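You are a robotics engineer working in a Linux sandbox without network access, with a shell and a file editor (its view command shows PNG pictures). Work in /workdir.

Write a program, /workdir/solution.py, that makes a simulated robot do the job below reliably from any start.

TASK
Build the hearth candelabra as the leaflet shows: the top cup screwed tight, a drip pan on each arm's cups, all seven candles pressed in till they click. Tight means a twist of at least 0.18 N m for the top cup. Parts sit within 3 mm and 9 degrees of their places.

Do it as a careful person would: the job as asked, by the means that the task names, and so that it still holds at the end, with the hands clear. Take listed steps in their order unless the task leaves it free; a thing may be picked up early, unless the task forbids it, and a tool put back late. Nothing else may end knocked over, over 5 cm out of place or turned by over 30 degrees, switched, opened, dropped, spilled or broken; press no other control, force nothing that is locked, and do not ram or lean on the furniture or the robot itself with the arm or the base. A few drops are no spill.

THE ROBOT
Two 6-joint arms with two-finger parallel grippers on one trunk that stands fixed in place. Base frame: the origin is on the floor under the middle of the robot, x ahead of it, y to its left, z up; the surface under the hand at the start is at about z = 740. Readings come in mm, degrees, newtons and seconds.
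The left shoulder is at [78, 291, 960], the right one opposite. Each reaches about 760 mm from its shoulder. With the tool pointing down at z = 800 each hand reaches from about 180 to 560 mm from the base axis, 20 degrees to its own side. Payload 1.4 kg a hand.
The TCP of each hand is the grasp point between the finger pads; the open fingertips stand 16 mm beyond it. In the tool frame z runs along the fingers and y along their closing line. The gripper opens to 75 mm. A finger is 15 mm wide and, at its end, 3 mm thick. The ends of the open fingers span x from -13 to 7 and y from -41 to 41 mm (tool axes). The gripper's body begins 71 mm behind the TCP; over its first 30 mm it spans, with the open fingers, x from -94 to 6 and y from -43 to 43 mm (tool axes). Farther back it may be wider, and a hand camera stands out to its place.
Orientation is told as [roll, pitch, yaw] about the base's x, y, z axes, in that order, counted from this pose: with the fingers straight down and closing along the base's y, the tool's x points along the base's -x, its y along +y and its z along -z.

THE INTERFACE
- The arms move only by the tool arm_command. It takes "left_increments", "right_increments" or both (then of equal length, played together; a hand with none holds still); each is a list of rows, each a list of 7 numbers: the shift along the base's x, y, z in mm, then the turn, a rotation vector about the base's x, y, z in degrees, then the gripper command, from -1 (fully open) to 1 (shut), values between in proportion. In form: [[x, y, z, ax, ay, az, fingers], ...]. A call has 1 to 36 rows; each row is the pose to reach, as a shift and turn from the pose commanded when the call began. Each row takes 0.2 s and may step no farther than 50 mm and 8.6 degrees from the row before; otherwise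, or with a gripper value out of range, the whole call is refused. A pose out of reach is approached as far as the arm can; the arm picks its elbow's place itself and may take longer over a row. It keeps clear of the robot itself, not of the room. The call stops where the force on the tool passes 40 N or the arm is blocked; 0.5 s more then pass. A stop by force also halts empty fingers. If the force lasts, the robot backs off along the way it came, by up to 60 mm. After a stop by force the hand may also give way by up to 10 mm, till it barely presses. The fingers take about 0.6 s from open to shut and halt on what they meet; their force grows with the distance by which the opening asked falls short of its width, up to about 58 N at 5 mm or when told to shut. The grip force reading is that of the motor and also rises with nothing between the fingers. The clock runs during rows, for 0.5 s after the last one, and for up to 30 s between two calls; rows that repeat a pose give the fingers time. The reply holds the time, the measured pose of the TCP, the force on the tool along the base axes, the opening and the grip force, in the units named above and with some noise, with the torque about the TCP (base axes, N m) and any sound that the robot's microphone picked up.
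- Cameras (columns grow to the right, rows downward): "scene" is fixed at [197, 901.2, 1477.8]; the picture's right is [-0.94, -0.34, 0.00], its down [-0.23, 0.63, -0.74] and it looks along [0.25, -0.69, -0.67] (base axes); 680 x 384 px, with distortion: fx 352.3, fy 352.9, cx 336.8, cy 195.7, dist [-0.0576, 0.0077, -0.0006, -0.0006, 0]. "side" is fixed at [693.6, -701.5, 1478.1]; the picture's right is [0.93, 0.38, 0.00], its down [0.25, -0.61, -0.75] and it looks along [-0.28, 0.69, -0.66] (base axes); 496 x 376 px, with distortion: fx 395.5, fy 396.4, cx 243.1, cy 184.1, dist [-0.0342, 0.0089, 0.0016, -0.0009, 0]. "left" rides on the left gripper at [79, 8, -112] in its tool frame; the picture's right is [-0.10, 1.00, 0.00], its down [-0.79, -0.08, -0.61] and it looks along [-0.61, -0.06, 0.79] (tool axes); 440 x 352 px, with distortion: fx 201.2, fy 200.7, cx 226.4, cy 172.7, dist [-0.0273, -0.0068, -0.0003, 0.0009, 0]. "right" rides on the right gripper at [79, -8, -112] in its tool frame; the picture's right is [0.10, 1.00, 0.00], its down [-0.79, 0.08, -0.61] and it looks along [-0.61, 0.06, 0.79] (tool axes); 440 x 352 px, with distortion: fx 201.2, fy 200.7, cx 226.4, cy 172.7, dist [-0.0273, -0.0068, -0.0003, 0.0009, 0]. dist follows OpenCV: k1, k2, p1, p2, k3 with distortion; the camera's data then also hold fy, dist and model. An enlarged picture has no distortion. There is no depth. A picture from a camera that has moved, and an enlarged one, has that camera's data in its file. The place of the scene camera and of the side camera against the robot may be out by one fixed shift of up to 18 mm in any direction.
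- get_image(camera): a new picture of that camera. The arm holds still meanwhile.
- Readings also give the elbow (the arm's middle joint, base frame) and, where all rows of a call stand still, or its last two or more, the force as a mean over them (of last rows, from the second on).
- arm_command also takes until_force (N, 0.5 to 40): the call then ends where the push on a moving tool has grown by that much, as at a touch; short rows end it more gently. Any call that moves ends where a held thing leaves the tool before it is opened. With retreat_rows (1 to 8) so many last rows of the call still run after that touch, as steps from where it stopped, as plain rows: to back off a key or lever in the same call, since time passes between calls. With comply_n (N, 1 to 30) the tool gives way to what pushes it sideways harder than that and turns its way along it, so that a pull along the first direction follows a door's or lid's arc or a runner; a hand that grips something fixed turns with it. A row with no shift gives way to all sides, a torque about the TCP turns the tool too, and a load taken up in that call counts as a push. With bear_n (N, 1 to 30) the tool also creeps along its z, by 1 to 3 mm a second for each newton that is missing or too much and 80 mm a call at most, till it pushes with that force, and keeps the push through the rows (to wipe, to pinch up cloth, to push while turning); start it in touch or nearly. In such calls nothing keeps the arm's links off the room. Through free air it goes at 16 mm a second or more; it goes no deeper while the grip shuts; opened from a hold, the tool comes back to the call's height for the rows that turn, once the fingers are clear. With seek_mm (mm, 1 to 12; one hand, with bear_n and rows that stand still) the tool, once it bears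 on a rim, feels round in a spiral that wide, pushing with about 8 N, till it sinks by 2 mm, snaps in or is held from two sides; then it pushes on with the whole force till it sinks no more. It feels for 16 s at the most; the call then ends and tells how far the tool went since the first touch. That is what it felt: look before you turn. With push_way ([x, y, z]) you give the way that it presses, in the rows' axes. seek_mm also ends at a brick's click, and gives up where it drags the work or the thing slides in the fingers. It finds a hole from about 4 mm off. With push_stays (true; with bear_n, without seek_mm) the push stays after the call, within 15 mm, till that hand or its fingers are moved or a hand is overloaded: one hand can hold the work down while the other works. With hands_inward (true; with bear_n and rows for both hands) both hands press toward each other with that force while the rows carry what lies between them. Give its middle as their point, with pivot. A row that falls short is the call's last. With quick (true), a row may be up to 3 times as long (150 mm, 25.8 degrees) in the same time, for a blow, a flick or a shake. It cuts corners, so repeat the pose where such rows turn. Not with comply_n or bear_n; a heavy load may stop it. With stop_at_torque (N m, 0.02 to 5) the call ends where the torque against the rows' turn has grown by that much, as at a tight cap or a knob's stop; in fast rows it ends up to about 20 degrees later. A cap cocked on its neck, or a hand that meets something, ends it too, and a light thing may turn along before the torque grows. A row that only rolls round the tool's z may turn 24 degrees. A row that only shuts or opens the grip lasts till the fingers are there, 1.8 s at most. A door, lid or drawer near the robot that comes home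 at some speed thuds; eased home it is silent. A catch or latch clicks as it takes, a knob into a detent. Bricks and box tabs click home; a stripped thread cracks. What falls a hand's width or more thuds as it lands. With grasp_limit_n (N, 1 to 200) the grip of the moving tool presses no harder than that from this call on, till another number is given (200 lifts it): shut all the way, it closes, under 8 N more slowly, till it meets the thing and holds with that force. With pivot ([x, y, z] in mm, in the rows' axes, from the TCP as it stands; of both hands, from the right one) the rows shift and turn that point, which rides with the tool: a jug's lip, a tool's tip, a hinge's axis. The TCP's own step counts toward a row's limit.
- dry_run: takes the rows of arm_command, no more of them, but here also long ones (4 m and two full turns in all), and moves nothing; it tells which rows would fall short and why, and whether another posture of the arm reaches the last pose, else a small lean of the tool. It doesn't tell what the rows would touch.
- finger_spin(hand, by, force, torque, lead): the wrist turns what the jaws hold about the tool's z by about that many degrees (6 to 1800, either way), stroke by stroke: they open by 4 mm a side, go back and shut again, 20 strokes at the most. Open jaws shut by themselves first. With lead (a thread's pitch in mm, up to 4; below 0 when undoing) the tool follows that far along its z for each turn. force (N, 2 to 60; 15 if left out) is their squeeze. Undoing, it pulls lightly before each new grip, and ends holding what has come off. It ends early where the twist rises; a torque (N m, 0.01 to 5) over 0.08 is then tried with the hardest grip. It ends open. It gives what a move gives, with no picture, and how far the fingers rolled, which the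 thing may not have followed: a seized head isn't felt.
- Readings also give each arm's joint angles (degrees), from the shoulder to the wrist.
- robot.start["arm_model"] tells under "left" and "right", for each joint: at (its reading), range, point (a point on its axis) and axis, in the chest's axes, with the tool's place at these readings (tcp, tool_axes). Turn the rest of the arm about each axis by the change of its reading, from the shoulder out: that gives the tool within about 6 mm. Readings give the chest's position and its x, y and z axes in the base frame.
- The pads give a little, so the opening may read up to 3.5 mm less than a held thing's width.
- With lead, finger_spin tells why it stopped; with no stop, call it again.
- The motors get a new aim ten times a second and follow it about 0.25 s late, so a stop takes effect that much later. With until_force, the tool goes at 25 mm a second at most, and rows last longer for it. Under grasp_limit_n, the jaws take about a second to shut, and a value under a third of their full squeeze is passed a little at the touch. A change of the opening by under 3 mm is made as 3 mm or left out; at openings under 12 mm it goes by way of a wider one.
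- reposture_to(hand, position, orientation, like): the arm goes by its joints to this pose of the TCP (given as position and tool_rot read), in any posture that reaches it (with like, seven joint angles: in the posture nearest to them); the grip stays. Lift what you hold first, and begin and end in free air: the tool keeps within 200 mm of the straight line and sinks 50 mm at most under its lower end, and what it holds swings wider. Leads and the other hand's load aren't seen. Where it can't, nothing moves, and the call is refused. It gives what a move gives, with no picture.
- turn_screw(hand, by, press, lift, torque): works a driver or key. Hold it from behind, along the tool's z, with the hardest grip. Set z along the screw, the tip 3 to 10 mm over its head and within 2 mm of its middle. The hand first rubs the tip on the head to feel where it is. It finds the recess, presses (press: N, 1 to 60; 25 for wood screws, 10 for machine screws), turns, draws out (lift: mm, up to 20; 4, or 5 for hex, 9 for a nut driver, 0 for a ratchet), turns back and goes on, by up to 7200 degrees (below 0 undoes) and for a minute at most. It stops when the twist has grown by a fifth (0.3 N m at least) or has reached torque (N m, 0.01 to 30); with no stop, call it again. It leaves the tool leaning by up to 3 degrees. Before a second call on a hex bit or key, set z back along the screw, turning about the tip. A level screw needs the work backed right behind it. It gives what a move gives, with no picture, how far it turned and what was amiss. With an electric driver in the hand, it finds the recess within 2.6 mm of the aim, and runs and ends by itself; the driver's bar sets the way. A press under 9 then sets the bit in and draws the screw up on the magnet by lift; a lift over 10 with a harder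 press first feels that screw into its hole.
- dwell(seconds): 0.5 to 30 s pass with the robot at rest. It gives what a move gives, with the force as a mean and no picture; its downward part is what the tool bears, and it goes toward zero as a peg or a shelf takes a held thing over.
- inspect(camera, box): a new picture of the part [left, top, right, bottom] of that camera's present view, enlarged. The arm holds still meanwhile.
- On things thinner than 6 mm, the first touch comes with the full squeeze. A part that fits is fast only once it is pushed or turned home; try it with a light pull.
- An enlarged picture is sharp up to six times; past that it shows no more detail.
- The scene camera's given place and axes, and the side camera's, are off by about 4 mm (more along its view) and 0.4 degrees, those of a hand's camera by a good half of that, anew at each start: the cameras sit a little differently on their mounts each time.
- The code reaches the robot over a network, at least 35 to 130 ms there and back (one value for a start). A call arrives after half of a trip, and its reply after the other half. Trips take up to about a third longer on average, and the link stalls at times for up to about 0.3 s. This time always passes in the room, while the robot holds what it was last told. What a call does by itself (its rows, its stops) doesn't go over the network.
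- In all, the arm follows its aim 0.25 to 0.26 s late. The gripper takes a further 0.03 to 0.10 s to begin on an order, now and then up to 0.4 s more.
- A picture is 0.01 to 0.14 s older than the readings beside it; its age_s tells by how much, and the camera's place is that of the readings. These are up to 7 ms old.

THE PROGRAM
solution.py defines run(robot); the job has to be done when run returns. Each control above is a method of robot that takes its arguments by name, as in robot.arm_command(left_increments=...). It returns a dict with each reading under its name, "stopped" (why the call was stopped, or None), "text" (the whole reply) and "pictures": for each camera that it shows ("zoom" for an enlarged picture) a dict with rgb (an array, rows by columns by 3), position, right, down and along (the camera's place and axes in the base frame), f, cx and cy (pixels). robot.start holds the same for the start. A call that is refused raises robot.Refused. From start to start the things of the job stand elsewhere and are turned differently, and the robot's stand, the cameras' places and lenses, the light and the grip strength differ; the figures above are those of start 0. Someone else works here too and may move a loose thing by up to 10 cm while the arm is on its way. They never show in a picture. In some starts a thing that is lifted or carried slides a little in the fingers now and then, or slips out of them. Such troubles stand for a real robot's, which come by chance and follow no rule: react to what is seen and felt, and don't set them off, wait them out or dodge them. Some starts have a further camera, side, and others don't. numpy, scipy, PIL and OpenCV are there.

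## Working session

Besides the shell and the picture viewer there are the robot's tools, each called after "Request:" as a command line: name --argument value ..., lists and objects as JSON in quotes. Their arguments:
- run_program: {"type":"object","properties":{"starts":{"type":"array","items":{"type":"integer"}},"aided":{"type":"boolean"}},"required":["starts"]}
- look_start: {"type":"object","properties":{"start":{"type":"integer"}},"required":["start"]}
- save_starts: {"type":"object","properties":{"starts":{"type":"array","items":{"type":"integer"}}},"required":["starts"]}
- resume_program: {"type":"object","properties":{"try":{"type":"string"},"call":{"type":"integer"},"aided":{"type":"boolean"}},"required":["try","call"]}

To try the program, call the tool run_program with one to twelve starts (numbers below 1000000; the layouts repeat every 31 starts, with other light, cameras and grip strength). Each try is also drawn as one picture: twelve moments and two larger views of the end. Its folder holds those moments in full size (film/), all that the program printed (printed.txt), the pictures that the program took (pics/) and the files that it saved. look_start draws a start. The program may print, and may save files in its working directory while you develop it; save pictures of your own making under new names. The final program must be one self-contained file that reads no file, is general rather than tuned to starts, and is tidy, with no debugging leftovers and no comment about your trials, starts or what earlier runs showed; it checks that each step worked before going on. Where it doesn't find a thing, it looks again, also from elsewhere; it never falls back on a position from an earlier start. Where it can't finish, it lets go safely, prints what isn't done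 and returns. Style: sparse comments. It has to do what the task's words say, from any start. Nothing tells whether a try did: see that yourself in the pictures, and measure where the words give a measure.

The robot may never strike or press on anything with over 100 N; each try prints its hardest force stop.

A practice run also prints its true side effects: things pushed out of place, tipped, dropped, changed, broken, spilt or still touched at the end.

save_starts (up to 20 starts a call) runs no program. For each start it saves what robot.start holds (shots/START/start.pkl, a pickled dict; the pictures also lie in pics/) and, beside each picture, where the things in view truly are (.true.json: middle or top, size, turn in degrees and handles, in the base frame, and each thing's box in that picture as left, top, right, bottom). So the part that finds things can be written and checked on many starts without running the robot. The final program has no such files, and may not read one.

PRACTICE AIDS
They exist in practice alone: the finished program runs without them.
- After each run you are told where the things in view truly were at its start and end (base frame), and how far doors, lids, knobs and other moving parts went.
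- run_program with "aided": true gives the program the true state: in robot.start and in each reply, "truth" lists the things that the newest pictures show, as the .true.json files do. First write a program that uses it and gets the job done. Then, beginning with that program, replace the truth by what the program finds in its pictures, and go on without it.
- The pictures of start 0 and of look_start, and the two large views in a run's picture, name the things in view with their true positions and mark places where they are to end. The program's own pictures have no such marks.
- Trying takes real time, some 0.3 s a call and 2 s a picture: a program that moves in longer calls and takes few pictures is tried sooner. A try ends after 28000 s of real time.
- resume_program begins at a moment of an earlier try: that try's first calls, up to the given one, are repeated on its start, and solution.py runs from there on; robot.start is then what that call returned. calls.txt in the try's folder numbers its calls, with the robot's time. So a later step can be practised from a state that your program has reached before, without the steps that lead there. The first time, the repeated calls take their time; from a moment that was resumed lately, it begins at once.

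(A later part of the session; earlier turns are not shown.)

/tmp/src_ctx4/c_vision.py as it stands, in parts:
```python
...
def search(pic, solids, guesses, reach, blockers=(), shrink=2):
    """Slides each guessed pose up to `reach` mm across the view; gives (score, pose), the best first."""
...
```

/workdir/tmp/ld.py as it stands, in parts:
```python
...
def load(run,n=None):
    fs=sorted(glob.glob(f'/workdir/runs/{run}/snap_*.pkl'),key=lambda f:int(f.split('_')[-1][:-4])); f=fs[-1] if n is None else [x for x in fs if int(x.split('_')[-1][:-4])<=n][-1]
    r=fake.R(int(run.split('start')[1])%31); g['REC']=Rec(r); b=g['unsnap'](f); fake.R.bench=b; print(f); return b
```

```bash
cd /workdir && cat src/k_stage.py src/f_hand.py
```

```text
# ---------------------------------------------------------------- the leaflet's design

Seat = collections.namedtuple("Seat", "name kind holder x z yaw mouth tolerance")


def leaflet():
    """The seats in the order of the steps. A part's underside meets its holder at the height `mouth`."""
    seats, z = [], ROSETTE_TOP
    for n, arm in enumerate(ARMS):
        seats += [Seat(f"sleeve {n + 1}", SLEEVE, FOOT, 0, z, 0, ROD_TOP, 2.0),
                  Seat(arm.name, arm, FOOT, 0, z + SLEEVE_HEIGHT, 60 * n, ROD_TOP, 1.2)]
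        z += SLEEVE_HEIGHT + HUB_HEIGHT
    ends = [(arm, end * ARM_SPANS[arm.name]) for arm in ARMS for end in (-1, 1)]
    return [*seats, Seat("top cup", CUP, FOOT, 0, z, 0, ROD_TOP, 0.6),
            *(Seat(f"drip pan on the {arm.name}", PAN, arm, x, FLANGE_TOP, 0, SOCKET_TOP, 0.8) for arm, x in ends),
            *(Seat(f"candle on the {arm.name}", CANDLE, arm, x, SOCKET_FLOOR, 0, SOCKET_TOP, 1.2) for arm, x in ends),
            Seat("candle in the top cup", CANDLE, CUP, 0, CUP_FLOOR, 0, CUP_TOP, 1.2)]


SEATS = leaflet()


def place_of(seat):
    return pose((seat.x, 0, seat.z)) @ spun(seat.yaw)


def ghosts_at(site):
    """The finished candelabra with its foot at a pose."""
    frames, ghosts = {FOOT: site}, [Thing(FOOT, site)]
    for seat in SEATS:
        frames[seat.kind] = frames[seat.holder] @ place_of(seat)
        ghosts.append(Thing(seat.kind, frames[seat.kind]))
    return ghosts


# ---------------------------------------------------------------- making room on the table

@contextlib.contextmanager
def supposing(thing, T):
    before = thing.T, thing.parent
    thing.T, thing.parent = T, None
    try:
        yield
    finally:
        thing.T, thing.parent = before


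def shadow(*things):
    """Points that fill what the things cover when seen from above."""
    return np.concatenate([apply(t.pose, t.kind.middle + k * (t.kind.skin[::3] - t.kind.middle))[:, :2]
                           for t in things for k in (1, 0.6, 0.25)])


def gap_between(things, others):
    return cKDTree(shadow(*others)).query(shadow(*things))[0].min()


def spans(points):
    """How far points lie from the left and from the right shoulder's axis."""
    return np.array([np.linalg.norm(points[..., :2] - shoulder(side)[:2], axis=-1) for side in SIDE])


def table_target(kind, T, tipped=False):
    """A part that is being stood up may be let go while it still leans a little."""
    tilts = vec(0, -8, 8, -16, 16) if tipped else vec(0)
    places = T @ kind.spins @ pose((0, 0, 0), about("y", tilts))[:, None]
    places = raised(places, TABLE - apply(places, kind.skin)[..., 2].min(-1))
    return Target(None, places, T[2, 3] + 30, np.abs(tilts)[:, None] / 8)


def stops_for(bench, thing, ghosts, tilt):
    """Free places on the table, as poses and targets, the handiest first."""
    kind = thing.kind
    taken = cKDTree(shadow(*(t for t in [*bench.things, *ghosts] if t is not thing)))
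    spots = np.array([(x, y, TABLE) for x in range(240, 521, 20) for y in range(-600, 601, 20)], float)
    room, reach = taken.query(spots[:, :2])[0] - min(kind.radius, 45), spans(spots)
    costs = (np.abs(reach - 340).min(0) + 0.15 * np.linalg.norm(spots - thing.middle, axis=1)
             + 2 * np.maximum(70 - room, 0))
    chosen = []
    for k in np.argsort(costs):
        if room[k] < 20 or any(np.linalg.norm(spots[k] - c) < 55 for c in chosen) or not bench.on_table(spots[k], 45):
            continue
        chosen.append(spots[k])
        out = bearing(spots[k] - shoulder(list(SIDE)[reach[:, k].argmin()]))
        for yaw in (0, 180, 40, -40, 140, -140, 90, -90) if tilt == 90 else (0,) if kind.round else (0, 30, -30, 60, -60, 90):
            T = resting(kind, pose(spots[k], about("z", out + yaw) @ about("y", tilt)) @ pose(-kind.middle))
            points = shadow(Thing(kind, T))
            if taken.query(points)[0].min() > 20 and bench.on_table(points, 15):
                yield T, table_target(kind, T, tipped=tilt == 0 and not thing.upright)
        if len(chosen) == 16:
            return


def next_stop(bench, thing, is_good, ghosts):
    """The first of at most two stops on the table that bring a thing to a good place; None if there is none."""
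    last = []
    for T, stop in stops_for(bench, thing, ghosts, 0):
        with supposing(thing, T):
            if not is_good():
                continue
        if bench.plan(thing, stop, slack=np.inf):
            return stop
        last.append(stop)
        if len(last) == 8:
            break
    for T, stop in stops_for(bench, thing, ghosts, 90 if not thing.upright else 0) if last else ():
        if bench.plan(thing, stop, slack=np.inf):
            with supposing(thing, T):
                if any(bench.plan(thing, second, slack=np.inf) for second in last[:3]):
                    return stop
    return None


def loose_parts(bench):
    return [t for t in bench.things if t.parent is None and t.kind not in (FOOT, RACK)]


def stays_handy(bench, thing, ghosts):
    """Whether a thing can still be taken with room to spare when the candelabra has been built so far."""
    ghosts = [g for g in ghosts if g.kind is not CANDLE and (g.kind is not PAN or thing.kind is PAN)]
    others = [t for t in loose_parts(bench) + bench.of(FOOT) if t is not thing]
    free, hemmed = bench.plan(thing, None, (), others), bench.plan(thing, None, ghosts, others)
    return gap_between([thing], ghosts) > 12 and (not free or bool(hemmed) and hemmed.merit > min(free.merit - 0.6, -1.2))


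def make_room(bench, ghosts):
    """Moves the parts away that the candelabra would hem in, as far as they can be moved now."""
    for _ in range(12):
        stops = ((thing, next_stop(bench, thing, functools.partial(stays_handy, bench, thing, ghosts), ghosts))
                 for thing in loose_parts(bench) if not stays_handy(bench, thing, ghosts))
        thing, stop = next(((thing, stop) for thing, stop in stops if stop), (None, None))
        if stop is None:
            return
        move(bench, thing, stop)


def clear_way(bench, thing, ghosts):
    """Moves one of the loose things that keep both hands from a part; False if that doesn't help."""
    in_way = [t for t in bench.things if t is not thing and t.seat is None and t.kind not in (FOOT, RACK)
              and gap_between([t], [thing]) < 250]
    best = bench.plan(thing, without=in_way)

    def opens(without):
        plan = bench.plan(thing, without=without)
        return plan is not None and plan.merit > best.merit - 0.8

    if best is None:
        return False
    for t in sorted(in_way, key=lambda t: -gap_between([t], [thing])):
        if opens([other for other in in_way if other is not t]):
            in_way.remove(t)
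    for t in in_way:
        rest = [other for other in in_way if other is not t]
        stop = next_stop(bench, t, lambda: opens(rest) and stays_handy(bench, t, ghosts), ghosts)
        if stop:
            move(bench, t, stop)
            return True
    return False


# ---------------------------------------------------------------- a site for the foot

SCREWING_REACH = 400.0


def strain(hand, points):
    """What the least lean costs with which a hand gets at each of some points."""
    leans = np.arange(0, 76, 5)
    T = tool_pose(points[..., None, :], bearing(points - shoulder(hand.side))[..., None], leans)
    return np.where(joint_margin(hand.joints(T)) > 8, (leans / 30) ** 2, 9).min(-1)


def site_cost(bench, site, others):
    """How ill a pose of the foot suits both arms and the things on the table; `others` maps them to their shadows."""
    star, rack = ghosts_at(site), bench.of(RACK)[0]
    candles = np.array([g.T[:3, 3] for g in star if g.kind is CANDLE])
    reach = spans(site[:3, 3])
    threading = reach[sum(spans(t.middle) for t in others if t.kind in ARMS).argmin()]
    cost = (max(reach.min() - 380, 0) / 20) ** 2 + (max(threading - 400, 0) / 20) ** 2
    cost += (np.maximum(260 - candles[:, 0], 0) ** 2).sum() / 35 ** 2
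    strains = np.array([strain(hand, np.r_[[rack.middle], candles] + 105 * UP) for hand in bench.hands])
    direct, handed = np.maximum(strains[:, :1], strains[:, 1:]).min(0), strains[:, 1:].min(0) + 3
    cost += 0.4 * np.minimum(direct, handed).sum()
    outline = shadow(*(g for g in star if g.kind is not CANDLE))[::5]
    for thing, points in others.items():
        gap = points.query(outline)[0].min()
        if thing is rack:
            cost += (max(90 - gap, 0) / 25) ** 2 + 100 * (gap < 15)
        else:
            cost += np.clip((40 - gap) / 25, 0, 1) * (1.5 if thing.kind in ARMS else 0.5)
    return cost


def sites(bench):
    """Poses for the foot within good reach of both arms, the best first."""
    foot = bench.of(FOOT)[0]
    others = {t: cKDTree(shadow(t)) for t in loose_parts(bench) + bench.of(RACK)}
    spots = [p for p in itertools.product(range(290, 431, 15), range(-120, 181, 20), [TABLE]) if bench.on_table(p, 73)]
    options = [(1.0, pose(p) @ spun(yaw)) for p in spots for yaw in range(0, 180, 15)]
    options += [(0.0, foot.pose @ spun(yaw)) for yaw in (0, 60, 120)]
    options = [(cost + site_cost(bench, T, others), T) for cost, T in options
               if spans(T[:3, 3]).min() < SCREWING_REACH]
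    say("SITES", [(round(float(c), 1), T[:2, 3], round(bearing(T[:3, 0]))) for c, T in sorted(options, key=lambda option: option[0])[:3]])
    return [T for _, T in sorted(options, key=lambda option: option[0])]


def place_foot(bench):
    """Clears a site and puts the foot there, with its x axis along the long arm to come."""
    foot = bench.of(FOOT)[0]
    for site in sites(bench)[:40]:
        ghosts, target = ghosts_at(site), table_target(FOOT, site)
        in_way = [t for t in loose_parts(bench) if gap_between([t], ghosts[:1]) < 15]
        stays = apart(site, foot.pose) < 0.1
        if not stays and not (bench.plan(foot, target, without=in_way, slack=np.inf)
                              and all(bench.plan(t, slack=np.inf) for t in in_way)):
            continue
        make_room(bench, ghosts)
        if not stays:
            if any(gap_between([t], ghosts[:1]) < 10 for t in loose_parts(bench)):
                continue
            move(bench, foot, target)
        foot.T = foot.T @ spun(60 * round(wrap(bearing(site[:3, 0]) - bearing(foot.pose[:3, 0])) / 60))
        foot.home = True
        make_room(bench, ghosts_at(foot.pose))
        return
    raise Trouble("there is no place for the foot")
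# ---------------------------------------------------------------- one arm with its gripper and camera

FRICTION = vec(0.42, 1.6, 1.45, 1.6, 1.25, 0.72)
SAG = vec(0, 0.25, 0.15, 0.1, 0, 0)
STIFFNESS = vec(1300, 1300, 1300, 175, 175, 175)
SHAKE = FRICTION * [1, 1, -1, 1, 1, 1]
BIAS_LIMIT = vec(0.25, 0.7, 0.7, 1.0, 1.0, 0.5)
PLAY = vec(0.15, 0.15, 0.15, 0.25, 0.25, 0.25)


class Trouble(Exception):
    """A step did not go as it should."""


def reading(reply, side):
    R = Rotation.from_euler("xyz", reply[side + "_tool_rot"], degrees=True).as_matrix()
    return pose(reply[side + "_position"], R @ TOOL_DOWN)


def swings(first, last, count):
    return np.repeat(np.linspace(first, last, count) * (-1.0) ** np.arange(count), 2)


class Hand:
    """Poses are in the table's frame; `q` holds the joint angles as the motors read them."""

    def __init__(self, robot, belief, side):
        self.robot, self.belief, self.side = robot, belief, side
        self.offsets, self.play = Offsets(), Offsets()
        self.base, self.camera = Frame(pose(shoulder(side))), Frame(camera_mount(side), self)
        belief.doubt(self.offsets, vec(0.3, 1, 1, 3, 2, 3))
        belief.doubt(self.play, PLAY)
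        belief.doubt(self.base, vec(8, 8, 8, 0.6, 0.6, 0.5))
        belief.doubt(self.camera, vec(2.5, 2.5, 2.5, 0.2, 0.2, 0.2))
        self.command = reading(robot.start, side)
        self.q = joints_for(side, self.command)
        self.width, self.opening = robot.start[side + "_gripper_width"], 75.0
        self.held, self.held_width = None, 0.0
        self.bias, self.reply, self.heard = np.zeros(6), robot.start, ""
        self.lens, self.table_tint = robot.start["pictures"][side], None

    # -- geometry

    @property
    def stand(self):
        return self.base.T @ pose(-shoulder(self.side))

    def links(self, q):
        origins, axes, T = links(self.side, q + self.offsets.value + self.play.value)
        stand = self.stand
        return apply(stand, origins), axes @ stand[:3, :3].T, stand @ T

    def joints(self, T):
        return joints_for(self.side, inv(self.stand) @ T) - self.offsets.value - self.play.value

    @property
    def pose(self):
        return self.links(self.q)[2]

    def spheres(self, q, width, load=None):
        """Spheres (x, y, z, radius) round the gripper, wrist and forearm, and round points held in the tool frame."""
        origins, axes, T = self.links(q)
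        own = gripper_spheres(self.side, round(width))
        if load is not None:
            own = np.r_[own, np.c_[load, np.zeros(len(load))]]
        arm = np.r_[[(0, 0, 0, 0, 1, 0)] * 2, [(0, 0, 0, 1 - k, k, 0) for k in (0, 0.5, 1)],
                    [(0, 0, 1 - k, k, 0, 0) for k in np.arange(6) / 6]] @ origins
        arm[..., :2, :] += axes[..., 4:5, :] * [[25], [55]]
        centres = np.concatenate([apply(T, own[:, :3]), arm], -2)
        radii = np.r_[own[:, 3], [38] * 2, [42] * 3, [45] * 6]
        return np.concatenate([centres, np.broadcast_to(radii[:, None], centres.shape[:-1] + (1,))], -1)

    def errors(self, point):
        joints = twists(*self.links(self.q)[:2], point)
        return [(self.offsets, joints), (self.play, joints)] + self.base.errors(point)

    # -- calls

    def call(self, control, **arguments):
        reply = getattr(self.robot, control)(**arguments)
        self.heard += str(reply.get("heard") or "")
        return reply

    def take(self, reply):
        self.reply, self.width = reply, reply[self.side + "_gripper_width"]
        q = joints_for(self.side, reading(reply, self.side))
        keep = np.exp(-np.abs(q - self.q) / 8 - np.minimum(np.abs(q - self.q), 0.3))
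        self.play.value = self.play.value * keep
        self.belief.doubt(self.play, PLAY * np.sqrt(1 - keep ** 2), keep)
        self.q = q
        fell_short = "out of reach" in reply["text"]
        if reply["stopped"] or fell_short:
            self.command = reading(reply, self.side)
        if self.dropped:
            raise Trouble(f"the {self.held.kind.name} slipped out of the fingers")
        if fell_short:
            raise Trouble(f"the {self.side} arm is at the end of its reach")

    @property
    def dropped(self):
        return self.held is not None and self.width < self.held_width / 2

    def droop(self, q, weight):
        """How far the joints give to a downward load at the tool."""
        origins, axes, T = links(self.side, q)
        return -weight * np.cross(axes, T[:3, 3] - origins)[:, 2] / STIFFNESS

    def send(self, aims, push=0.0, **options):
        """Plays joint aims as rows, allowing for the load and a downward push; False where they stop at a torque."""
        weight = (self.held.kind.weight if self.held else 0.0) - push
        aims = np.clip([q - SAG - self.bias - self.droop(q, weight) for q in aims], *JOINT_RANGE.T)
        poses = list(links(self.side, aims)[2])
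        while poses:
            rows, start, last = [], self.command, self.command
            while poses and len(rows) < 36 and (not rows or np.linalg.norm(rows[-1][3:6]) < 150):
                step = twist_to(last, np.zeros(3), poses[0])
                excess = max(np.linalg.norm(step[:3]) / 100, np.linalg.norm(step[3:]) / 20)
                last = displaced(last, np.zeros(3), step / excess) if excess > 1 else poses.pop(0)
                rows.append([*map(float, twist_to(start, np.zeros(3), last)), 1 - self.opening / 37.5])
            reply = self.call("arm_command", **{self.side + "_increments": rows}, quick=True, **options)
            self.command = last
            self.take(reply)
            if reply["stopped"] and "stop_at_torque" in options:
                return False
            if reply["stopped"]:
                raise Trouble(f"the {self.side} arm was stopped: {reply['stopped']}")
        return True

    def resync(self):
        """Restates the commanded pose, which a row that fell short changes without notice; in free air only."""
        angles = Rotation.from_matrix(self.command[:3, :3] @ TOOL_DOWN).as_euler("xyz", degrees=True)
        with contextlib.suppress(self.robot.Refused):
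            self.take(self.call("reposture_to", hand=self.side, position=self.command[:3, 3].tolist(),
                                orientation=angles.tolist(), like=self.reply[self.side + "_joint angles"]))

    def follow(self, path, rest=2, **options):
        """Runs along joint positions, leading each joint by its friction."""
        path = np.array([self.q, *path])
        lead = 0.82 * FRICTION * np.clip(np.diff(path, axis=0) / 0.02, -1, 1)
        aims = list(path[1:] + lead)
        return self.send(aims + [aims[-1]] * rest + [path[-1]], **options)

    def line(self, T, step=8.0):
        """Joint positions along the straight way to a pose, as far as the arm reaches."""
        start = self.pose
        shift, spin = T[:3, 3] - start[:3, 3], rotvec_of(T[:3, :3] @ start[:3, :3].T)
        count = int(max(np.linalg.norm(shift), 3 * np.linalg.norm(spin)) / step) + 1
        path = (self.joints(pose(start[:3, 3] + k * shift, turn(k * spin) @ start[:3, :3]))
                for k in np.arange(1, count + 1) / count)
        return list(itertools.takewhile(lambda q: joint_margin(q) > -0.5, path)) or [self.q]

    def slide(self, T, step=8.0, **options):
        return self.follow(self.line(T, step), **options)

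    def settle(self, T, tolerance=1.0, tries=3):
        """Shakes the joints loose round a pose, ever less, so that friction leaves them close to it."""
        for _ in range(tries):
            q = self.joints(T)
            self.send([q + k * SHAKE for k in swings(1.4, 0.6, 8)] + [q])
            self.bias = np.clip(self.bias + 0.5 * (self.q - q), -BIAS_LIMIT, BIAS_LIMIT)
            if apart(self.pose, T) < tolerance:
                break

    def reach(self, T, tolerance, step=8.0):
        self.slide(T, step)
        if apart(self.pose, T) > 16:
            raise Trouble("something is in the hand's way")
        if apart(self.pose, T) > tolerance:
            self.settle(T, tolerance, 2)

    def fingers(self, opening, **options):
        self.opening = float(np.clip(opening, 0, 75))
        rows = [[0, 0, 0, 0, 0, 0, 1 - self.opening / 37.5]] * 3
        self.take(self.call("arm_command", **{self.side + "_increments": rows}, **options))

    # -- pictures

    def view(self):
        return self.placed(self.call("get_image", camera=self.side)["pictures"][self.side])

    def zoom(self, points, margin):
        """An enlarged picture round some points, or None where they are out of view."""
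        p = apply(inv(self.camera.pose), points)
        size = vec(*np.shape(self.lens["rgb"])[1::-1])
        uv = vec(self.lens["cx"], self.lens["cy"]) + self.lens["f"] * p[:, :2] / np.maximum(p[:, 2:], 1)
        inside = (p[:, 2] > 20) & ((uv > 0) & (uv < size)).all(1)
        if inside.mean() < 0.3:
            return None
        p, uv = p[inside], uv[inside]
        middle, room = (uv.min(0) + uv.max(0)) / 2, np.ptp(uv, axis=0) + 2 * margin * self.lens["f"] / p[:, 2].mean()
        room = size * np.clip((room / size).max(), 1 / 6, 0.995)
        corner = np.clip(middle - room / 2, 0, size - room - 0.5)
        reply = self.call("inspect", camera=self.side, box=[float(v) for v in (*corner, *(corner + room))])
        return self.placed(reply["pictures"]["zoom"])

    def placed(self, data):
        pic = Picture(data)
        pic.T = self.camera.pose
        return pic
```

```bash
cd /workdir && cat src/g_space.py exp/dev_base.py tmp/sub.py tmp/ld.py
```

```text
# ---------------------------------------------------------------- clearance and routes

FAR = 40.0
LEVER = vec(7, 7, 6, 4, 3.5, 2.2)
STAND = [(pose((42, 0, 822)), vec(133, 455, 38), 0.0), (pose((0, 0, 1200)), vec(0, 0, 350), 55.0)]
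STAND += [(pose(shoulder(side) - 30 * UP), vec(0, 0, 80), 62.0) for side in SIDE]


class Space:
    """Obstacles as boxes with rounded upright edges: (pose, half sizes, radius)."""

    def __init__(self, things, extra=()):
        self.boxes = STAND + list(extra)
        for thing in things:
            for solid in thing.kind.solids:
                low, high = solid.bounds()
                radius = solid.radius if isinstance(solid, Turned) else 0.0
                self.boxes.append((thing.pose @ pose((low + high) / 2), (high - low) / 2 - [radius, radius, 0], radius))
        self.middles = np.array([T[:3, 3] for T, _, _ in self.boxes])
        self.extents = np.array([np.abs(T[:3, :3]) @ (half + [r, r, 0]) for T, half, r in self.boxes]) + FAR

    def clearance(self, spheres):
        """The least gap for each set of spheres (x, y, z, radius); fingertips may come nearer to the table."""
        flat = spheres.reshape(-1, 4)
        x, y, z, r = flat.T.copy()
        gap = np.minimum((z - r - TABLE) * np.where(r < 0.5, 4, 1), FAR)
        low, high = vec(*((c - r).min() for c in (x, y, z))), vec(*((c + r).max() for c in (x, y, z)))
        for i in np.flatnonzero(((self.middles + self.extents > low) & (self.middles - self.extents < high)).all(1)):
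            (T, half, radius), middle, extent = self.boxes[i], self.middles[i], self.extents[i]
            k = np.flatnonzero(np.abs(x - middle[0]) - r < extent[0])
            k = k[(np.abs(y[k] - middle[1]) - r[k] < extent[1]) & (np.abs(z[k] - middle[2]) - r[k] < extent[2])]
            dx, dy, above = (np.abs((flat[k, :3] - middle) @ T[:3, :3]) - half).T
            side = np.hypot(np.maximum(dx, 0), np.maximum(dy, 0)) + np.minimum(np.maximum(dx, dy), 0) - radius
            distance = np.hypot(np.maximum(side, 0), np.maximum(above, 0)) + np.minimum(np.maximum(side, above), 0)
            gap[k] = np.minimum(gap[k], distance - r[k])
        return gap.reshape(spheres.shape[:-1]).min(-1)


def between(a, b, step):
    """Joint positions after a up to b, about `step` mm apart at the tool."""
    count = int(np.linalg.norm((b - a) * LEVER) / step) + 1
    return list(a + (b - a) * np.arange(1, count + 1)[:, None] / count)


def waypoints(hand, goal, count, rng):
    ends, poses = [hand.pose, hand.links(goal)[2]], []
    for T in ends:
        poses += [shifted(T, UP * rise) @ pose((0, 0, -back))
                  for rise, back in ((25, 0), (60, 0), (120, 0), (200, 0), (0, 50), (30, 110))]
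    for _ in range(count):
        k = rng.choice([0, 1, rng.random()])
        p = ends[0][:3, 3] * (1 - k) + ends[1][:3, 3] * k + rng.normal(0, 70, 3)
        p[2] = rng.uniform(TABLE + 90, TABLE + 360)
        R = ends[round(k)][:3, :3]
        if rng.random() < 0.6:
            R = tool_pose(p, bearing(p - shoulder(hand.side)) + rng.normal(0, 35), rng.uniform(0, 70))[:3, :3]
        poses.append(pose(p, R))
    lifted = [q - vec(0, up, 0, 0, 0, 0) for q in (hand.q, goal) for up in (5, 12, 24)]
    return [q for q in [*lifted, *hand.joints(np.array(poses))] if joint_margin(q) > 3]


def route(hand, goal, space, margin):
    """Joint positions that lead to the goal and keep the margin, except close to both ends; None if there are none."""
    load = apply(hand.held.T, hand.held.kind.skin) if hand.held else None
    width = max(hand.width, hand.opening)
    ends = hand.spheres(np.array([hand.q, goal]), width, load)
    at_ends = space.clearance(ends) - 1.5

    def free(qs):
        spheres = hand.spheres(np.array(qs), width, load)
        away = np.linalg.norm(spheres[:, None, :4, :3] - ends[:, :4, :3], axis=3).max(2)
        return space.clearance(spheres) > np.minimum(margin, (at_ends + 0.2 * np.maximum(away - 25, 0)).min(1))

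    rng = np.random.default_rng(0)
    for count in (30, 150):
        extra = waypoints(hand, goal, count, rng)
        nodes = np.array([hand.q, goal] + [q for q, ok in zip(extra, free(extra + [goal])) if ok])
        cost, checked = np.linalg.norm((nodes[:, None] - nodes) * LEVER, axis=2) + 30, set()
        for _ in range(10 * count):
            before = dijkstra(cost, indices=1, return_predecessors=True)[1]
            if before[0] < 0:
                break
            chain = [0]
            while chain[-1] != 1:
                chain.append(before[chain[-1]])
            for a, b in zip(chain, chain[1:]):
                if (a, b) not in checked and not free(between(nodes[a], nodes[b], 14)).all():
                    cost[a, b] = cost[b, a] = 0
                    break
                checked.add((a, b))
            else:
                return nodes[chain]
    return None
import pickle, traceback, time, io, os
import warnings; warnings.simplefilter('ignore')
np.set_printoptions(precision=2, suppress=True, linewidth=170)
class Rec:
    """Logs calls."""
    def __init__(s, robot):
        s.r=robot; s.start=robot.start; s.Refused=robot.Refused; s.calls=[]; s.notes=[]; s.n=0; s.truth=robot.start.get('truth'); s.fits=[]; s.t=robot.start.get('t',0)
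    def __getattr__(s, name):
        if name.startswith('__'): raise AttributeError(name)
        def call(**k):
            s.n+=1
            r=getattr(s.r,name)(**k)
            if r.get('truth'): s.truth=r['truth']
            s.t=r.get('t',s.t)
            s.calls.append((s.n,name,k,{a:({c:{x:y for x,y in p.items() if x!='rgb'} for c,p in b.items()} if a=='pictures' and b else b) for a,b in r.items()}))
            if r.get('stopped'): say('STOP',name,r['stopped'])
            snd=[l for l in r.get('text','').split('\n') if 'sound' in l.lower() or 'heard' in l.lower()]
            if snd: say('SOUND',snd)
            return r
        return call
REC=None
def say(*a):
    REC.notes.append(f'[{REC.n} {REC.t:.0f}s] '+' '.join(('%.2f'%x if isinstance(x,float) else str(x)) for x in a))
_locate=locate
def locate(pic,solids,T,pivot,spread,blockers=(),is_round=False,reach=np.inf):
    f=_locate(pic,solids,T,pivot,spread,blockers,is_round,reach)
    name=next((k.name for k in globals().values() if isinstance(k,Kind) and k.solids is solids),None) or next((k.name for k in ARMS if k.solids is solids),'gripper')
    d=twist_to(T,pivot,f.T)
    if reach==np.inf: say('  fit',name,'sup %.2f n %d'%(f.support,f.count),'d',d.round(1),'sd',np.sqrt(spread.diagonal()).round(1))
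    REC.fits.append(dict(n=REC.n,name=name,cam=pic.T.copy(),T0=T.copy(),T=f.T.copy(),support=f.support,pivot=pivot,spread=spread,blockers=[(next((k.name for k in KINDS_ALL if k.solids is s),None) or ('g',round(2*abs(s[1].corners[0,1]))),w.copy()) for s,w in blockers]))
    return f
KINDS_ALL=[k for k in list(globals().values()) if isinstance(k,Kind)]+ARMS
_upd=Belief.update
def upd(s,*a,**k):
    ok=_upd(s,*a,**k)
    if not ok: say('  GATED')
    return ok
Belief.update=upd
class Pk(pickle.Pickler):
    def persistent_id(s,o):
        if isinstance(o,Rec): return 'robot'
        if isinstance(o,Kind): return 'kind:'+o.name
        if isinstance(o,Seat): return 'seat:%d'%[x is o for x in SEATS].index(True)
        if isinstance(o,type) and o.__name__ in globals() and globals()[o.__name__] is o and o.__module__==Kind.__module__: return 'class:'+o.__name__
    def reducer_override(s,o):
        if type(o).__module__==Kind.__module__ and not isinstance(o,type) and hasattr(o,'__dict__') and not callable(o):
            return object.__new__,(type(o),),o.__dict__
        return NotImplemented
class Upk(pickle.Unpickler):
    def persistent_load(s,k):
        if k=='robot': return REC
        if k.startswith('seat:'): return SEATS[int(k[5:])]
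        if k.startswith('kind:'): return next(x for x in KINDS_ALL if x.name==k[5:])
        return globals()[k[6:]]
def snap(b,tag=''):
    with open(f'snap_{REC.n}.pkl','wb') as f: Pk(f).dump(b)
    say('SNAP',REC.n,tag)
def unsnap(path):
    b=Upk(open(path,'rb')).load(); REC.n=int(path.split('_')[-1][:-4]); return b
def from_truth(b,start):
    import json,glob
    seen={}
    for f in glob.glob(f'/workdir/shots/{start%31}/pics/*.true.json'):
        for t in json.load(open(f))['things']: seen[(t['name'],tuple(t['centre']))]=t
    K={'candelabra foot':FOOT,'brass sleeve':SLEEVE,'drip pan':PAN,'top cup':CUP,'long iron arm':ARMS[0],'medium iron arm':ARMS[1],'short iron arm':ARMS[2]}
    cs=[]
    for t in seen.values():
        x,y,z=t['centre']; R=about('z',t['yaw'])
        if t['name']=='top cup': R=R@about('y',90); b.add(CUP,pose(vec(x,y,TABLE+15.7)-R[:,2]*20.5,R))
        elif t['name'] in K: b.add(K[t['name']],pose((x,y,TABLE),R))
        elif t['name']=='dinner candle': cs.append((vec(x,y,TABLE),R))
    p,R=max(cs,key=lambda c:c[0][1]); rack=b.add(RACK,pose(p,R)@pose((78,26,0)))
    e=pickle.load(open('/workdir/tmp/edges.pkl','rb'))[start%31]; b.table_edges=np.array([[-1,0,e[0]+3],[0,-1,e[1]+10],[0,1,-e[2]+10]],float)
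    for h in RACK_HOLES[:7]: b.add(CANDLE,rack.T@pose(h),rack,SEATED)
def of(b,kind): return [t for t in b.things if t.kind is kind]
def err(h,T): return twist_to(T,np.zeros(3),h.pose).round(1)
def force(h): return np.array(h.reply[h.side+'_contact_force'])
def truth(name): return [(t['centre'],t['yaw'],t['tilt']) for t in REC.truth if t['name']==name] if isinstance(REC.truth,list) else [(t['centre'],t['yaw'],t['tilt']) for t in REC.truth['things'] if t['name']==name]
job=run
def main(robot): job(robot)
def run(robot):
    global REC
    REC=Rec(robot); t0=time.time()
    try: main(REC)
    except Exception: say(traceback.format_exc()[-900:]); print(REC.notes[-1][-500:])
    finally:
        open('notes.txt','w').write('\n'.join(REC.notes)+'\n'); pickle.dump((REC.calls,REC.fits),open('log.pkl','wb')); print('calls',REC.n,'real',int(time.time()-t0),'cpu',int(time.process_time()))

def at(b,kind,x,y): return min(of(b,kind),key=lambda t:np.hypot(t.middle[0]-x,t.middle[1]-y))
def shot(robot,name=None,P=None,span=110,cam='side',start=0):
    if P is None: robot.get_image(camera=cam)
    else:
        pic=Picture(pickle.load(open(f'/workdir/shots/{start}/start.pkl','rb'))['pictures'][cam]); u=pic.project(np.array(P,float)); s=span*pic.scale(np.array(P,float))
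        robot.inspect(camera=cam,box=[float(v) for v in (u[0]-s,u[1]-s*.75,u[0]+s,u[1]+s*.75)])
    if name: say('TRUTH',name,truth(name))
def traced(cls,*names):
    for name in names:
        def wrap_(f,name=name):
            def g(s,*a,**k):
                r=f(s,*a,**k)
                T=next((x for x in a if isinstance(x,np.ndarray) and x.shape==(4,4)),None); h=s if isinstance(s,Hand) else next((x for x in a if isinstance(x,Hand)),None)
                say('   ',name,h.side[0] if h else '',*([T[:3,3].round(0),'err',err(h,T),'F',force(h).round(0)] if T is not None and h else [x for x in a if isinstance(x,(int,float))]),*(['w',h.width] if name=='fingers' else []))
                return r
            return g
        setattr(cls,name,wrap_(getattr(cls,name)))
traced(Hand,"slide","settle","fingers","resync"); traced(Bench,'travel')
def sub(f,a,b,n=1):
    s=open(f).read(); assert s.count(a)>=1,(f,a); open(f,'w').write(s.replace(a,b) if n==0 else s.replace(a,b,n))
def cut(f,a,b,new):
    s=open(f).read(); i=s.index(a); j=s.index(b,i+1) if b else len(s); open(f,'w').write(s[:i]+new+s[j:])
import sys,glob; sys.path.insert(0,'/workdir/tmp')
import fake,lay; g=fake.g; globals().update({k:v for k,v in g.items() if not k.startswith('__')})
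def load(run,n=None):
    fs=sorted(glob.glob(f'/workdir/runs/{run}/snap_*.pkl'),key=lambda f:int(f.split('_')[-1][:-4])); f=fs[-1] if n is None else [x for x in fs if int(x.split('_')[-1][:-4])<=n][-1]
    r=fake.R(int(run.split('start')[1])%31); g['REC']=Rec(r); b=g['unsnap'](f); fake.R.bench=b; print(f); return b
```

```bash
cd /workdir && cat tmp/idn.py tmp/pit.py tmp/fake.py tmp/rehearse.py; ls runs | tail -20; ls tmp
```

```text
from fits import *
import re
load('src/e_belief.py')
TN={'long arm':'long iron arm','medium arm':'medium iron arm','short arm':'short iron arm','sleeve':'brass sleeve','top cup':'top cup','drip pan':'drip pan','candle':'dinner candle','foot':'candelabra foot'}
def iou(pic,mask,solids,T,blockers,mm=8):
    model=cover(pic,[(solids,T)]); shown=mask.astype(np.uint8)
    cv2.drawContours(shown, cv2.findContours(shown, cv2.RETR_EXTERNAL, cv2.CHAIN_APPROX_SIMPLE)[0], -1, 1, -1)
    near=morph(model,cv2.MORPH_DILATE,min(mm*pic.scale(T[:3,3]),30))&~cover(pic,blockers)
    return (near&model&(shown>0)).sum()/((near&(model|(shown>0))).sum()+1)
def iou2(pic,mask,solids,T,blockers,mm=8):
    model=cover(pic,[(solids,T)]); near=morph(model,cv2.MORPH_DILATE,min(mm*pic.scale(T[:3,3]),30))&~cover(pic,blockers)
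    return (near&model&mask).sum()/((near&model).sum()+1), (near&~model&~mask).sum()/((near&~model).sum()+1)
def one(run):
    calls,fits=getfits(run); C={c[0]:c for c in calls}; rows=[]
    ns={int(m[1]) for m in re.finditer(r'\[(\d+) \d+s\]     match',open(run+'/notes.txt').read())}
    tint={}
    for n,name,k,r in calls:
        if name=='get_image' and k['camera'] not in tint:
            pic=Picture(readpic(picmap(run)[n])); x,y,_=np.moveaxis(pic.on_level(np.dstack(np.indices(pic.rgb.shape[:2])[::-1]),TABLE),2,0)
            g=morph(cover(pic,[(gripper_solids(75),pic.T@inv(camera_mount(k['camera'])))]),cv2.MORPH_DILATE,4)
            tint[k['camera']]=np.median(tints(pic)[~g&(np.abs(x-450)<150)&(np.abs(y)<450)],0)
    for f in fits:
        if f['n'] not in ns or f['name']=='rack' or not C[f['n']][3].get('truth'): continue
        pic=picof(run,f); kind=KINDS[f['name']]; m=colour_masks(pic,tint[C[f['n']][2]['camera']]); bl=blockers_of(f)
        tr=C[f['n']][3]['truth']; tr=tr if isinstance(tr,list) else tr['things']; mid=apply(f['T'],kind.middle)
        ok=any(t['name']==TN[f['name']] and np.linalg.norm((np.array(t['centre'])-mid)[:2])<22 and abs(t['centre'][2]-mid[2])<25 for t in tr)
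        up=round(f['T'][2,2]); ok=ok and (up==1 if f['name']!='top cup' else f['n']>200 or up==0)
        rows.append((run[-11:],f['n'],f['name'],up,ok,f['support'],iou(pic,m['pale' if kind is CANDLE else 'brass'],kind.patches,f['T'],bl),iou(pic,~m['table'],kind.solids,f['T'],bl),*iou2(pic,~m['table'],kind.solids,f['T'],bl)))
    return rows
if __name__=='__main__':
    from multiprocessing import Pool
    with Pool(2) as p: rows=sum(p.map(one,sorted(glob.glob('/workdir/runs/02[567]*'))),[])
    pickle.dump(rows,open('/workdir/tmp/idn.pkl','wb'))
from fits import *
import fits as F, re
_ve=visible_edges
G=refine.__globals__
res={}
for run in sorted(glob.glob('/workdir/runs/027*')):
    calls,fits=getfits(run); C={c[0]:c for c in calls}
    for f in fits:
        if ' arm' not in f['name'] or abs(np.sqrt(f['spread'].diagonal()[3:].max())-3)>.25 or deviation(f['spread'])>2.6: continue
        side=C[f['n']][2]['camera']; pic=picof(run,f); Rt=(f['cam']@inv(camera_mount(side)))[:3,:3]; out=[]
        for lim in (200,60,45,30):
            def ve(*a,**k): E=_ve(*a,**k); return E[np.abs(E[:,0])<lim]
            G['visible_edges']=ve
            r=locate(pic,solids_of(f['name']),f['T0'],f['pivot'],f['spread'],blockers_of(f)); d=twist_to(f['T0'],f['pivot'],r.T); out.append((Rt.T@d[3:])[1])
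        res.setdefault(f['name'],[]).append(out)
for k,v in res.items(): v=np.array(v); print(k,len(v),'mean',v.mean(0).round(1),'sd',v.std(0).round(1),'max',np.abs(v).max(0).round(1))
"""A crude offline robot: kinematics only, with perfect sight, to catch plain errors before a real run."""
import pickle,sys,numpy as np,os,traceback
from scipy.spatial.transform import Rotation
os.makedirs('/tmp/fake',exist_ok=True); os.chdir('/tmp/fake')
g={'__name__':'sol'}; exec(compile(open('/workdir/solution.py').read(),'solution.py','exec'),g)
g['Bench'].measure=lambda *a,**k:True
g['Bench'].calibrate=lambda *a,**k:True
g['FRICTION']*=0; g['SHAKE']*=0; g['BIAS_LIMIT']*=0; g['SAG']*=0; g['STIFFNESS']*=1e6
_grip=g['grip']
def grip(b,thing,plan): R.w=plan.grasp.width; return _grip(b,thing,plan)
g['grip']=grip
g['scan']=lambda *a:[]
_st=g['stroke']
def stroke(hand,foot,z,start,**k):
    R.w=27; r=_st(hand,foot,z,start,**k); R.bench.of(g['CUP'])[0].T[2,3]=162; return r
g['stroke']=stroke
_un=g['unsnap']
def unsnap(p):
    b=_un(p)
    for h in b.hands: R.me.T[h.side]=h.command.copy(); h.bias*=0
    R.me.start.update(R.me.reply())
    return b
g['unsnap']=unsnap
class R:
    w=0
    class Refused(Exception): pass
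    def __init__(s,n):
        R.me=s; s.start=pickle.load(open(f'/workdir/shots/{n}/start.pkl','rb')); s.start['truth']=[]; s.state={k:v for k,v in s.start.items() if k!='pictures'}; s.T={h:g['reading'](s.start,h) for h in g['SIDE']}
    def reply(s):
        for h,T in s.T.items():
            s.state[h+'_position']=list(T[:3,3]); s.state[h+'_tool_rot']=list(Rotation.from_matrix(T[:3,:3]@g['TOOL_DOWN']).as_euler('xyz',degrees=True))
        return dict(s.state,stopped=None,text='')
    def arm_command(s,**k):
        for h in s.T:
            if h+'_increments' in k:
                r=k[h+'_increments'][-1]; s.T[h]=g['pose'](s.T[h][:3,3]+r[:3],g['turn'](r[3:6])@s.T[h][:3,:3]); s.state[h+'_gripper_width']=(1-r[6])*37.5 or R.w-1
        return dict(s.reply(),heard='snap',stopped='torque' if 'stop_at_torque' in k else None,text='' if all(g['joint_margin'](g['joints_for'](h,T))>-1.5 for h,T in s.T.items()) else 'out of reach',left_wrist_torque=[0,0,1],right_wrist_torque=[0,0,1])
    def reposture_to(s,**k): return s.reply()
    dwell=finger_spin=reposture_to
    def get_image(s,camera): return {'pictures':{camera:s.start['pictures'][camera]}}
    def inspect(s,camera,box): return {'pictures':{'zoom':s.start['pictures'][camera]}}
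if __name__=='__main__': g['run'](R(int(sys.argv[1]) if len(sys.argv)>1 else 0))
"""offline rehearsal of the whole job with perfect sight: rehearse.py n..."""
import sys,time; sys.path.insert(0,'/workdir/tmp')
import fake,lay,pickle; g=fake.g; np=g['np']
g['snap']=lambda *a:None
def rehearse(n,show=False):
    r=fake.R(n%31); R=g['REC']=g['Rec'](r); b=g['Bench'](R); g['from_truth'](b,n); fake.R.bench=b; t0=time.time()
    if n>=31:
        rng=np.random.default_rng(n); d=rng.normal(0,18,2)
        b.table_edges[:,2]-=b.table_edges[:,:2]@d
        for t in b.things:
            if t.parent is None: t.T=g['displaced'](t.T,t.kind.middle,np.r_[d+rng.normal(0,3,2),0,0,0,rng.uniform(-180,180) if t.kind in(g['CUP'],g['FOOT']) else rng.normal(0,2)])
    e=b.table_edges[:,2]; b.walls=[(g['pose']((e[0]+470,(e[1]-e[2])/2+40,740),g['about']('y',20))@g['pose']((150,0,0)),g['vec'](150,190,260),0.0)]
    before=pickle.loads(pickle.dumps([(t.kind.name,t.pose) for t in b.things])); kinds={k.name:k for k in g['KINDS_ALL']}
    import io,contextlib; out=io.StringIO()
    with contextlib.redirect_stdout(out): g['work'](b)
    N=R.notes; open(f'/tmp/fake/notes{n}.txt','w').write('\n'.join(N))
    moves=[x.split('MOVE ')[1].split(' [')[0] for x in N if 'MOVE' in x]; worst=sorted((float(x.split()[-2]),x.split('FIT ')[1].split(' [')[0],x.split()[-1]) for x in N if '] FIT' in x)[:2]
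    f=b.of(g['FOOT'])[0].pose
    print(n,out.getvalue().strip()[:90],f[:2,3].round(),round(g['bearing'](f[:3,0])),'moves',len(moves),[m for m in moves if m not in('drip pan','sleeve','foot')],worst,{x.split('TROUBLE')[1] for x in N if 'TROUBLE' in x} or '','%.0fs'%(time.time()-t0),flush=True)
    return lay.plan_view(g,[g['Thing'](kinds[k],T) for k,T in before],n,extra=g['ghosts_at'](f)[:14])
if __name__=='__main__':
    from multiprocessing import Pool
    ns=[int(a) for a in sys.argv[1:]] if len(sys.argv)!=3 else range(int(sys.argv[1]),int(sys.argv[2]))
    with Pool(2) as p: lay.grid(p.map(rehearse,ns,1),4)
024_start0
025_start39
025_start40
025_start43
025_start48
026_start0
026_start1
026_start2
027_start62
027_start65
027_start67
027_start69
027_start72
027_start73
027_start75
027_start78
027_start79
027_start88
027_start89
027_start90
D.pkl
a.png
b.png
c1.py
c2.py
c3.py
cal.py
calls.py
cam.pkl
col.py
d1.py
dev.py
dims.py
edges.pkl
edges.py
ev.py
fake.py
fits.py
idn.pkl
idn.py
kin0.py
lay.py
ld.py
look.py
m0.png
m1.png
m2.png
m3.png
models.py
mont.py
pit.py
reh.txt
rehearse.py
sheet.py
slid.py
sol.py
sub.py
t1.py
t2.py
t3.py
t4.py
t5.py
t6.py
t7.py
t8.py
tilt.py
tr.py
truth.py
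w1.txt
w2.py
why.py
```

```bash
cd /workdir && grep -h "match rack" runs/02[567]*/notes.txt | awk '{print $(NF-1), $NF}' | tr '\n' ';'; echo; python3 -c "
import pickle,numpy as np
R=pickle.load(open('tmp/idn.pkl','rb'))
for name in sorted({r[2] for r in R}):
    ok=np.array([r[5:8] for r in R if r[2]==name and r[4]]); no=np.array([r[5:8] for r in R if r[2]==name and not r[4]])
    print(name,len(ok),len(no))
    if len(ok): print('  ok pct5',np.percentile(ok,5,axis=0).round(2),'med',np.median(ok,0).round(2), 'pass',((ok[:,0]>.45)&(ok[:,1:].min(1)>.7)).mean().round(2))
    if len(no): p=no[(no[:,0]>.42)&(no[:,1:].min(1)>.65)]; print('  wrong passing',len(p),p.round(2).tolist()[:8])
"
```

```text
0.67 0.59;0.69 0.50;0.48 0.39;0.61 0.48;0.85 0.55;0.76 0.95;0.57 0.95;0.53 0.94;0.77 0.96;0.73 0.95;0.72 0.95;0.78 0.95;0.36 0.42;0.42 0.83;0.52 0.91;0.83 0.96;0.67 0.95;0.71 0.94;0.62 0.94;0.52 0.93;0.74 0.96;0.77 0.95;0.57 0.93;0.79 0.93;
candle 0 32
  wrong passing 2 [[0.6, 0.83, 0.72], [0.47, 0.9, 0.89]]
drip pan 117 174
  ok pct5 [0.57 0.93 0.94] med [0.86 0.98 0.97] pass 0.98
  wrong passing 121 [[0.69, 0.95, 0.93], [0.72, 0.94, 0.96], [0.56, 0.93, 0.93], [0.5, 0.95, 0.96], [0.61, 0.99, 0.95], [0.52, 0.98, 0.96], [0.51, 0.93, 0.93], [0.54, 0.92, 0.93]]
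foot 25 0
  ok pct5 [0.71 0.74 0.86] med [0.74 0.75 0.9 ] pass 1.0
long arm 61 265
  ok pct5 [0.72 0.86 0.85] med [0.81 0.92 0.94] pass 1.0
  wrong passing 100 [[0.78, 0.9, 0.86], [0.84, 0.93, 0.95], [0.85, 0.94, 0.95], [0.73, 0.89, 0.91], [0.85, 0.92, 0.94], [0.51, 0.69, 0.66], [0.82, 0.93, 0.95], [0.82, 0.93, 0.94]]
medium arm 20 58
  ok pct5 [0.74 0.82 0.83] med [0.83 0.88 0.87] pass 1.0
  wrong passing 1 [[0.44, 0.66, 0.67]]
short arm 27 81
  ok pct5 [0.74 0.86 0.87] med [0.81 0.88 0.9 ] pass 1.0
  wrong passing 0 []
sleeve 71 498
  ok pct5 [0.56 0.85 0.93] med [0.74 0.92 0.96] pass 1.0
  wrong passing 183 [[0.68, 0.89, 0.69], [0.57, 0.95, 0.69], [0.51, 0.94, 0.69], [0.46, 0.94, 0.96], [0.49, 0.94, 0.96], [0.49, 0.91, 0.7], [0.53, 0.92, 0.69], [0.62, 0.92, 0.67]]
top cup 23 483
  ok pct5 [0.4  0.49 0.48] med [0.71 0.94 0.98] pass 0.91
  wrong passing 54 [[0.55, 0.66, 0.84], [0.59, 0.65, 0.82], [0.51, 0.69, 0.83], [0.59, 0.67, 0.83], [0.53, 0.69, 0.85], [0.53, 0.67, 0.84], [0.56, 0.67, 0.82], [0.56, 0.67, 0.82]]
```

```bash
cd /workdir && python3 - <<'E'
import re,glob,collections,numpy as np
S=collections.defaultdict(list)
for f in sorted(glob.glob('runs/027*/notes.txt')):
    L=open(f).read().split('\n'); cur=None
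    for i,l in enumerate(L):
        m=re.search(r'\] FIT (.*?) \[',l)
        if m: cur=m[1].split(' on ')[0]
        if '  aim' in l:
            j=i-1
            fits=[]
            while '  fit' in L[j] or 'GATED' in L[j]:
                m=re.search(r'fit (.*?) sup ([\d.]+) n (\d+)',L[j])
                if m: fits.append((m[1],float(m[2]),int(m[3])))
                j-=1
            if fits: S[cur,'holder'].append(fits[0][1:]); S[cur,'held'].append(fits[-1][1:])
for k,v in sorted(S.items()):
    v=np.array(v); print(k,len(v),'sup',np.percentile(v[:,0],[0,10,50,90]).round(2),'n',np.percentile(v[:,1],[0,10,50,90]).round())
E
grep -n -A45 "FIT long arm" runs/027_start62/notes.txt | cut -c1-170 | tail -36
```

```text
('candle', 'held') 129 sup [0.53 0.67 0.78 0.85] n [151. 159. 174. 214.]
('candle', 'holder') 129 sup [0.64 0.72 0.79 0.84] n [187. 239. 365. 729.]
('candle in the top cup', 'held') 16 sup [0.59 0.69 0.78 0.85] n [148. 150. 164. 171.]
('candle in the top cup', 'holder') 16 sup [0.63 0.66 0.72 0.74] n [334. 380. 568. 592.]
('drip pan', 'held') 163 sup [0.65 0.72 0.79 0.84] n [ 955. 1000. 1040. 1163.]
('drip pan', 'holder') 163 sup [0.31 0.65 0.76 0.81] n [197. 248. 445. 613.]
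('long arm', 'held') 52 sup [0.7  0.77 0.84 0.89] n [208. 215. 246. 313.]
('long arm', 'holder') 52 sup [0.8  0.83 0.89 0.92] n [ 78. 120. 314. 352.]
('medium arm', 'held') 67 sup [0.54 0.7  0.78 0.83] n [222. 231. 250. 410.]
('medium arm', 'holder') 67 sup [0.54 0.75 0.91 0.93] n [ 33.  88. 221. 248.]
('short arm', 'held') 34 sup [0.69 0.72 0.77 0.81] n [252. 267. 298. 351.]
('short arm', 'holder') 34 sup [0.19 0.64 0.88 0.94] n [ 20.  49. 142. 161.]
('sleeve 1', 'held') 35 sup [0.79 0.83 0.86 0.9 ] n [454. 463. 470. 485.]
('sleeve 1', 'holder') 35 sup [0.77 0.81 0.85 0.92] n [466. 479. 496. 530.]
('sleeve 2', 'held') 26 sup [0.76 0.76 0.82 0.89] n [406. 422. 459. 470.]
('sleeve 2', 'holder') 26 sup [0.76 0.84 0.9  0.93] n [363. 392. 423. 450.]
('sleeve 3', 'held') 21 sup [0.53 0.77 0.8  0.86] n [387. 390. 413. 445.]
('sleeve 3', 'holder') 21 sup [0.63 0.66 0.78 0.85] n [162. 204. 259. 358.]
('top cup', 'held') 43 sup [0.25 0.67 0.72 0.79] n [526. 658. 729. 743.]
('top cup', 'holder') 43 sup [0.76 0.79 0.9  0.95] n [168. 175. 229. 254.]
302-[219 413s]     resync l
303-[219 413s]     travel l [303.  -7. 947.] err [ 1.4 -1.7 -1.6 -0.3  0.4  0.5] F [ 0. -0. -4.]
304-[220 413s]   fit long arm sup 0.70 n 315 d [ 0.5  1.1 -2.5 -2.   0.6 -0.1] sd [0.5 0.8 1.  1.  0.9 0.6]
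305-[221 413s]   fit foot sup 0.93 n 276 d [-0.2 -0.1  0.  -0.   0.1 -0. ] sd [2.1 2.2 1.4 0.4 0.4 1.1]
306-[221 413s]   aim [ 1.72 -0.81  4.6  -1.8   1.02  0.4 ] [0.55 0.76 0.94 0.53 0.6  1.08]
307-[222 417s]     settle l [302.  -8. 939.] err [-0.9 -2.4  1.5 -0.8  0.2 -0. ] F [ 0.  1. -4.]
308-[223 417s]   fit long arm sup 0.76 n 300 d [-0.3 -0.4 -1.6 -1.9  0.8  0.1] sd [0.5 0.8 1.  1.  0.9 0.6]
309-[224 417s]   fit foot sup 0.91 n 293 d [ 0.6  0.5 -0.   0.1  0.   0. ] sd [1.3 1.4 1.  0.3 0.3 1.1]
310-[224 417s]   aim [-1.78 -3.65  0.36 -2.2   0.88  0.01] [0.43 0.58 0.84 0.54 0.57 1.06]
311-[225 422s]     settle l [302.  -8. 939.] err [ 0.1 -0.9  0.2 -0.3  0.2 -0. ] F [-0.  0. -5.]
312-[226 422s]   fit long arm sup 0.79 n 267 d [-0.4 -0.4 -1.3 -0.8  0.1  0.1] sd [0.5 0.7 0.9 1.  0.8 0.6]
313-[227 422s]   fit foot sup 0.92 n 284 d [ 0.1  0.2  0.4  0.  -0.  -0. ] sd [1.3 1.4 1.  0.3 0.3 1. ]
314-[227 422s]   aim [-0.26 -1.45 -0.8  -0.74  0.28 -0.01] [0.37 0.48 0.85 0.54 0.57 1.06]
315-[228 426s]     slide l [302.  -8. 923.] err [-1.3  0.9  0.9 -0.2  0.2 -0. ] F [-1.  0. -4.]
316-[228 426s]   stage 164.00 164.73
317-[229 428s]     slide l [302.  -8. 902.] err [ 0.   0.7  3.6 -0.3 -0.2  0. ] F [-1.  0. -4.]
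318-[229 428s]   stage 143.00 146.46
319-[230 434s]     slide l [302.  -8. 836.] err [ 0.4  0.1  3.6 -0.3 -0.3  0.1] F [-1.  1. -5.]
320-[230 434s]   stage 77.00 80.46
321-[232 436s]     fingers l 28.00 w 27.60
322-[233 440s]     slide l [303.  -7. 949.] err [ 1.1 -1.7 -2.7  0.1  0.   0.1] F [ 0. -2.  0.]
323-[234 440s]   fit long arm sup 0.82 n 379 d [-0.6  0.8  0.8 -0.3 -0.5  0.4] sd [1.9 2.1 1.4 1.3 1.2 2.3]
324-[234 440s]   seated long arm [0.01 0.06 0.05] 1.00
325-[234 440s] SNAP 234 
326-[234 440s] FIT sleeve 2 [449.96 261.74 753.99] left -0.96 0.25
327-[237 449s]     resync l
328-[237 449s]     travel l [451. 263. 802.] err [ 3.6  1.2  4.6  0.6 -1.1 -0.3] F [-2. -0.  0.]
329-[238 449s]   fit sleeve sup 0.65 n 424 d [-0.7 -0.3  0.5  0.1  0.2  0. ] sd [ 2.7  2.6  1.4  0.3  0.4 10.5]
330-[239 451s]     slide l [451. 262. 794.] err [-1.7  1.2  1.7  0.5 -0.  -0.3] F [-3.  1. -1.]
331-[240 454s]     slide l [451. 262. 762.] err [-0.8  1.7  2.6  0.5  0.  -0.1] F [-3.  0.  0.]
332-[241 458s]     settle l [451. 262. 762.] err [-0.1  1.  -0.   0.4  0.  -0.1] F [ 1. -0. -0.]
333-[242 459s]     fingers l 0 w 23.90
334-[243 462s]     slide l [451. 263. 802.] err [-0.8 -0.4 -4.4 -0.   0.4  0. ] F [-1. -1. -1.]
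335-[244 462s]   fit sleeve sup 0.81 n 419 d [ 0.2  0.2  0.1  0.1 -0.  -0. ] sd [1.7 1.4 2.1 2.2 2.6 1.5]
336-[246 469s]     resync l
337-[246 469s]     travel l [320.  23. 949.] err [-0.5  2.6 -1.6  0.5  0.2 -0.3] F [ 0. -0. -1.]
```

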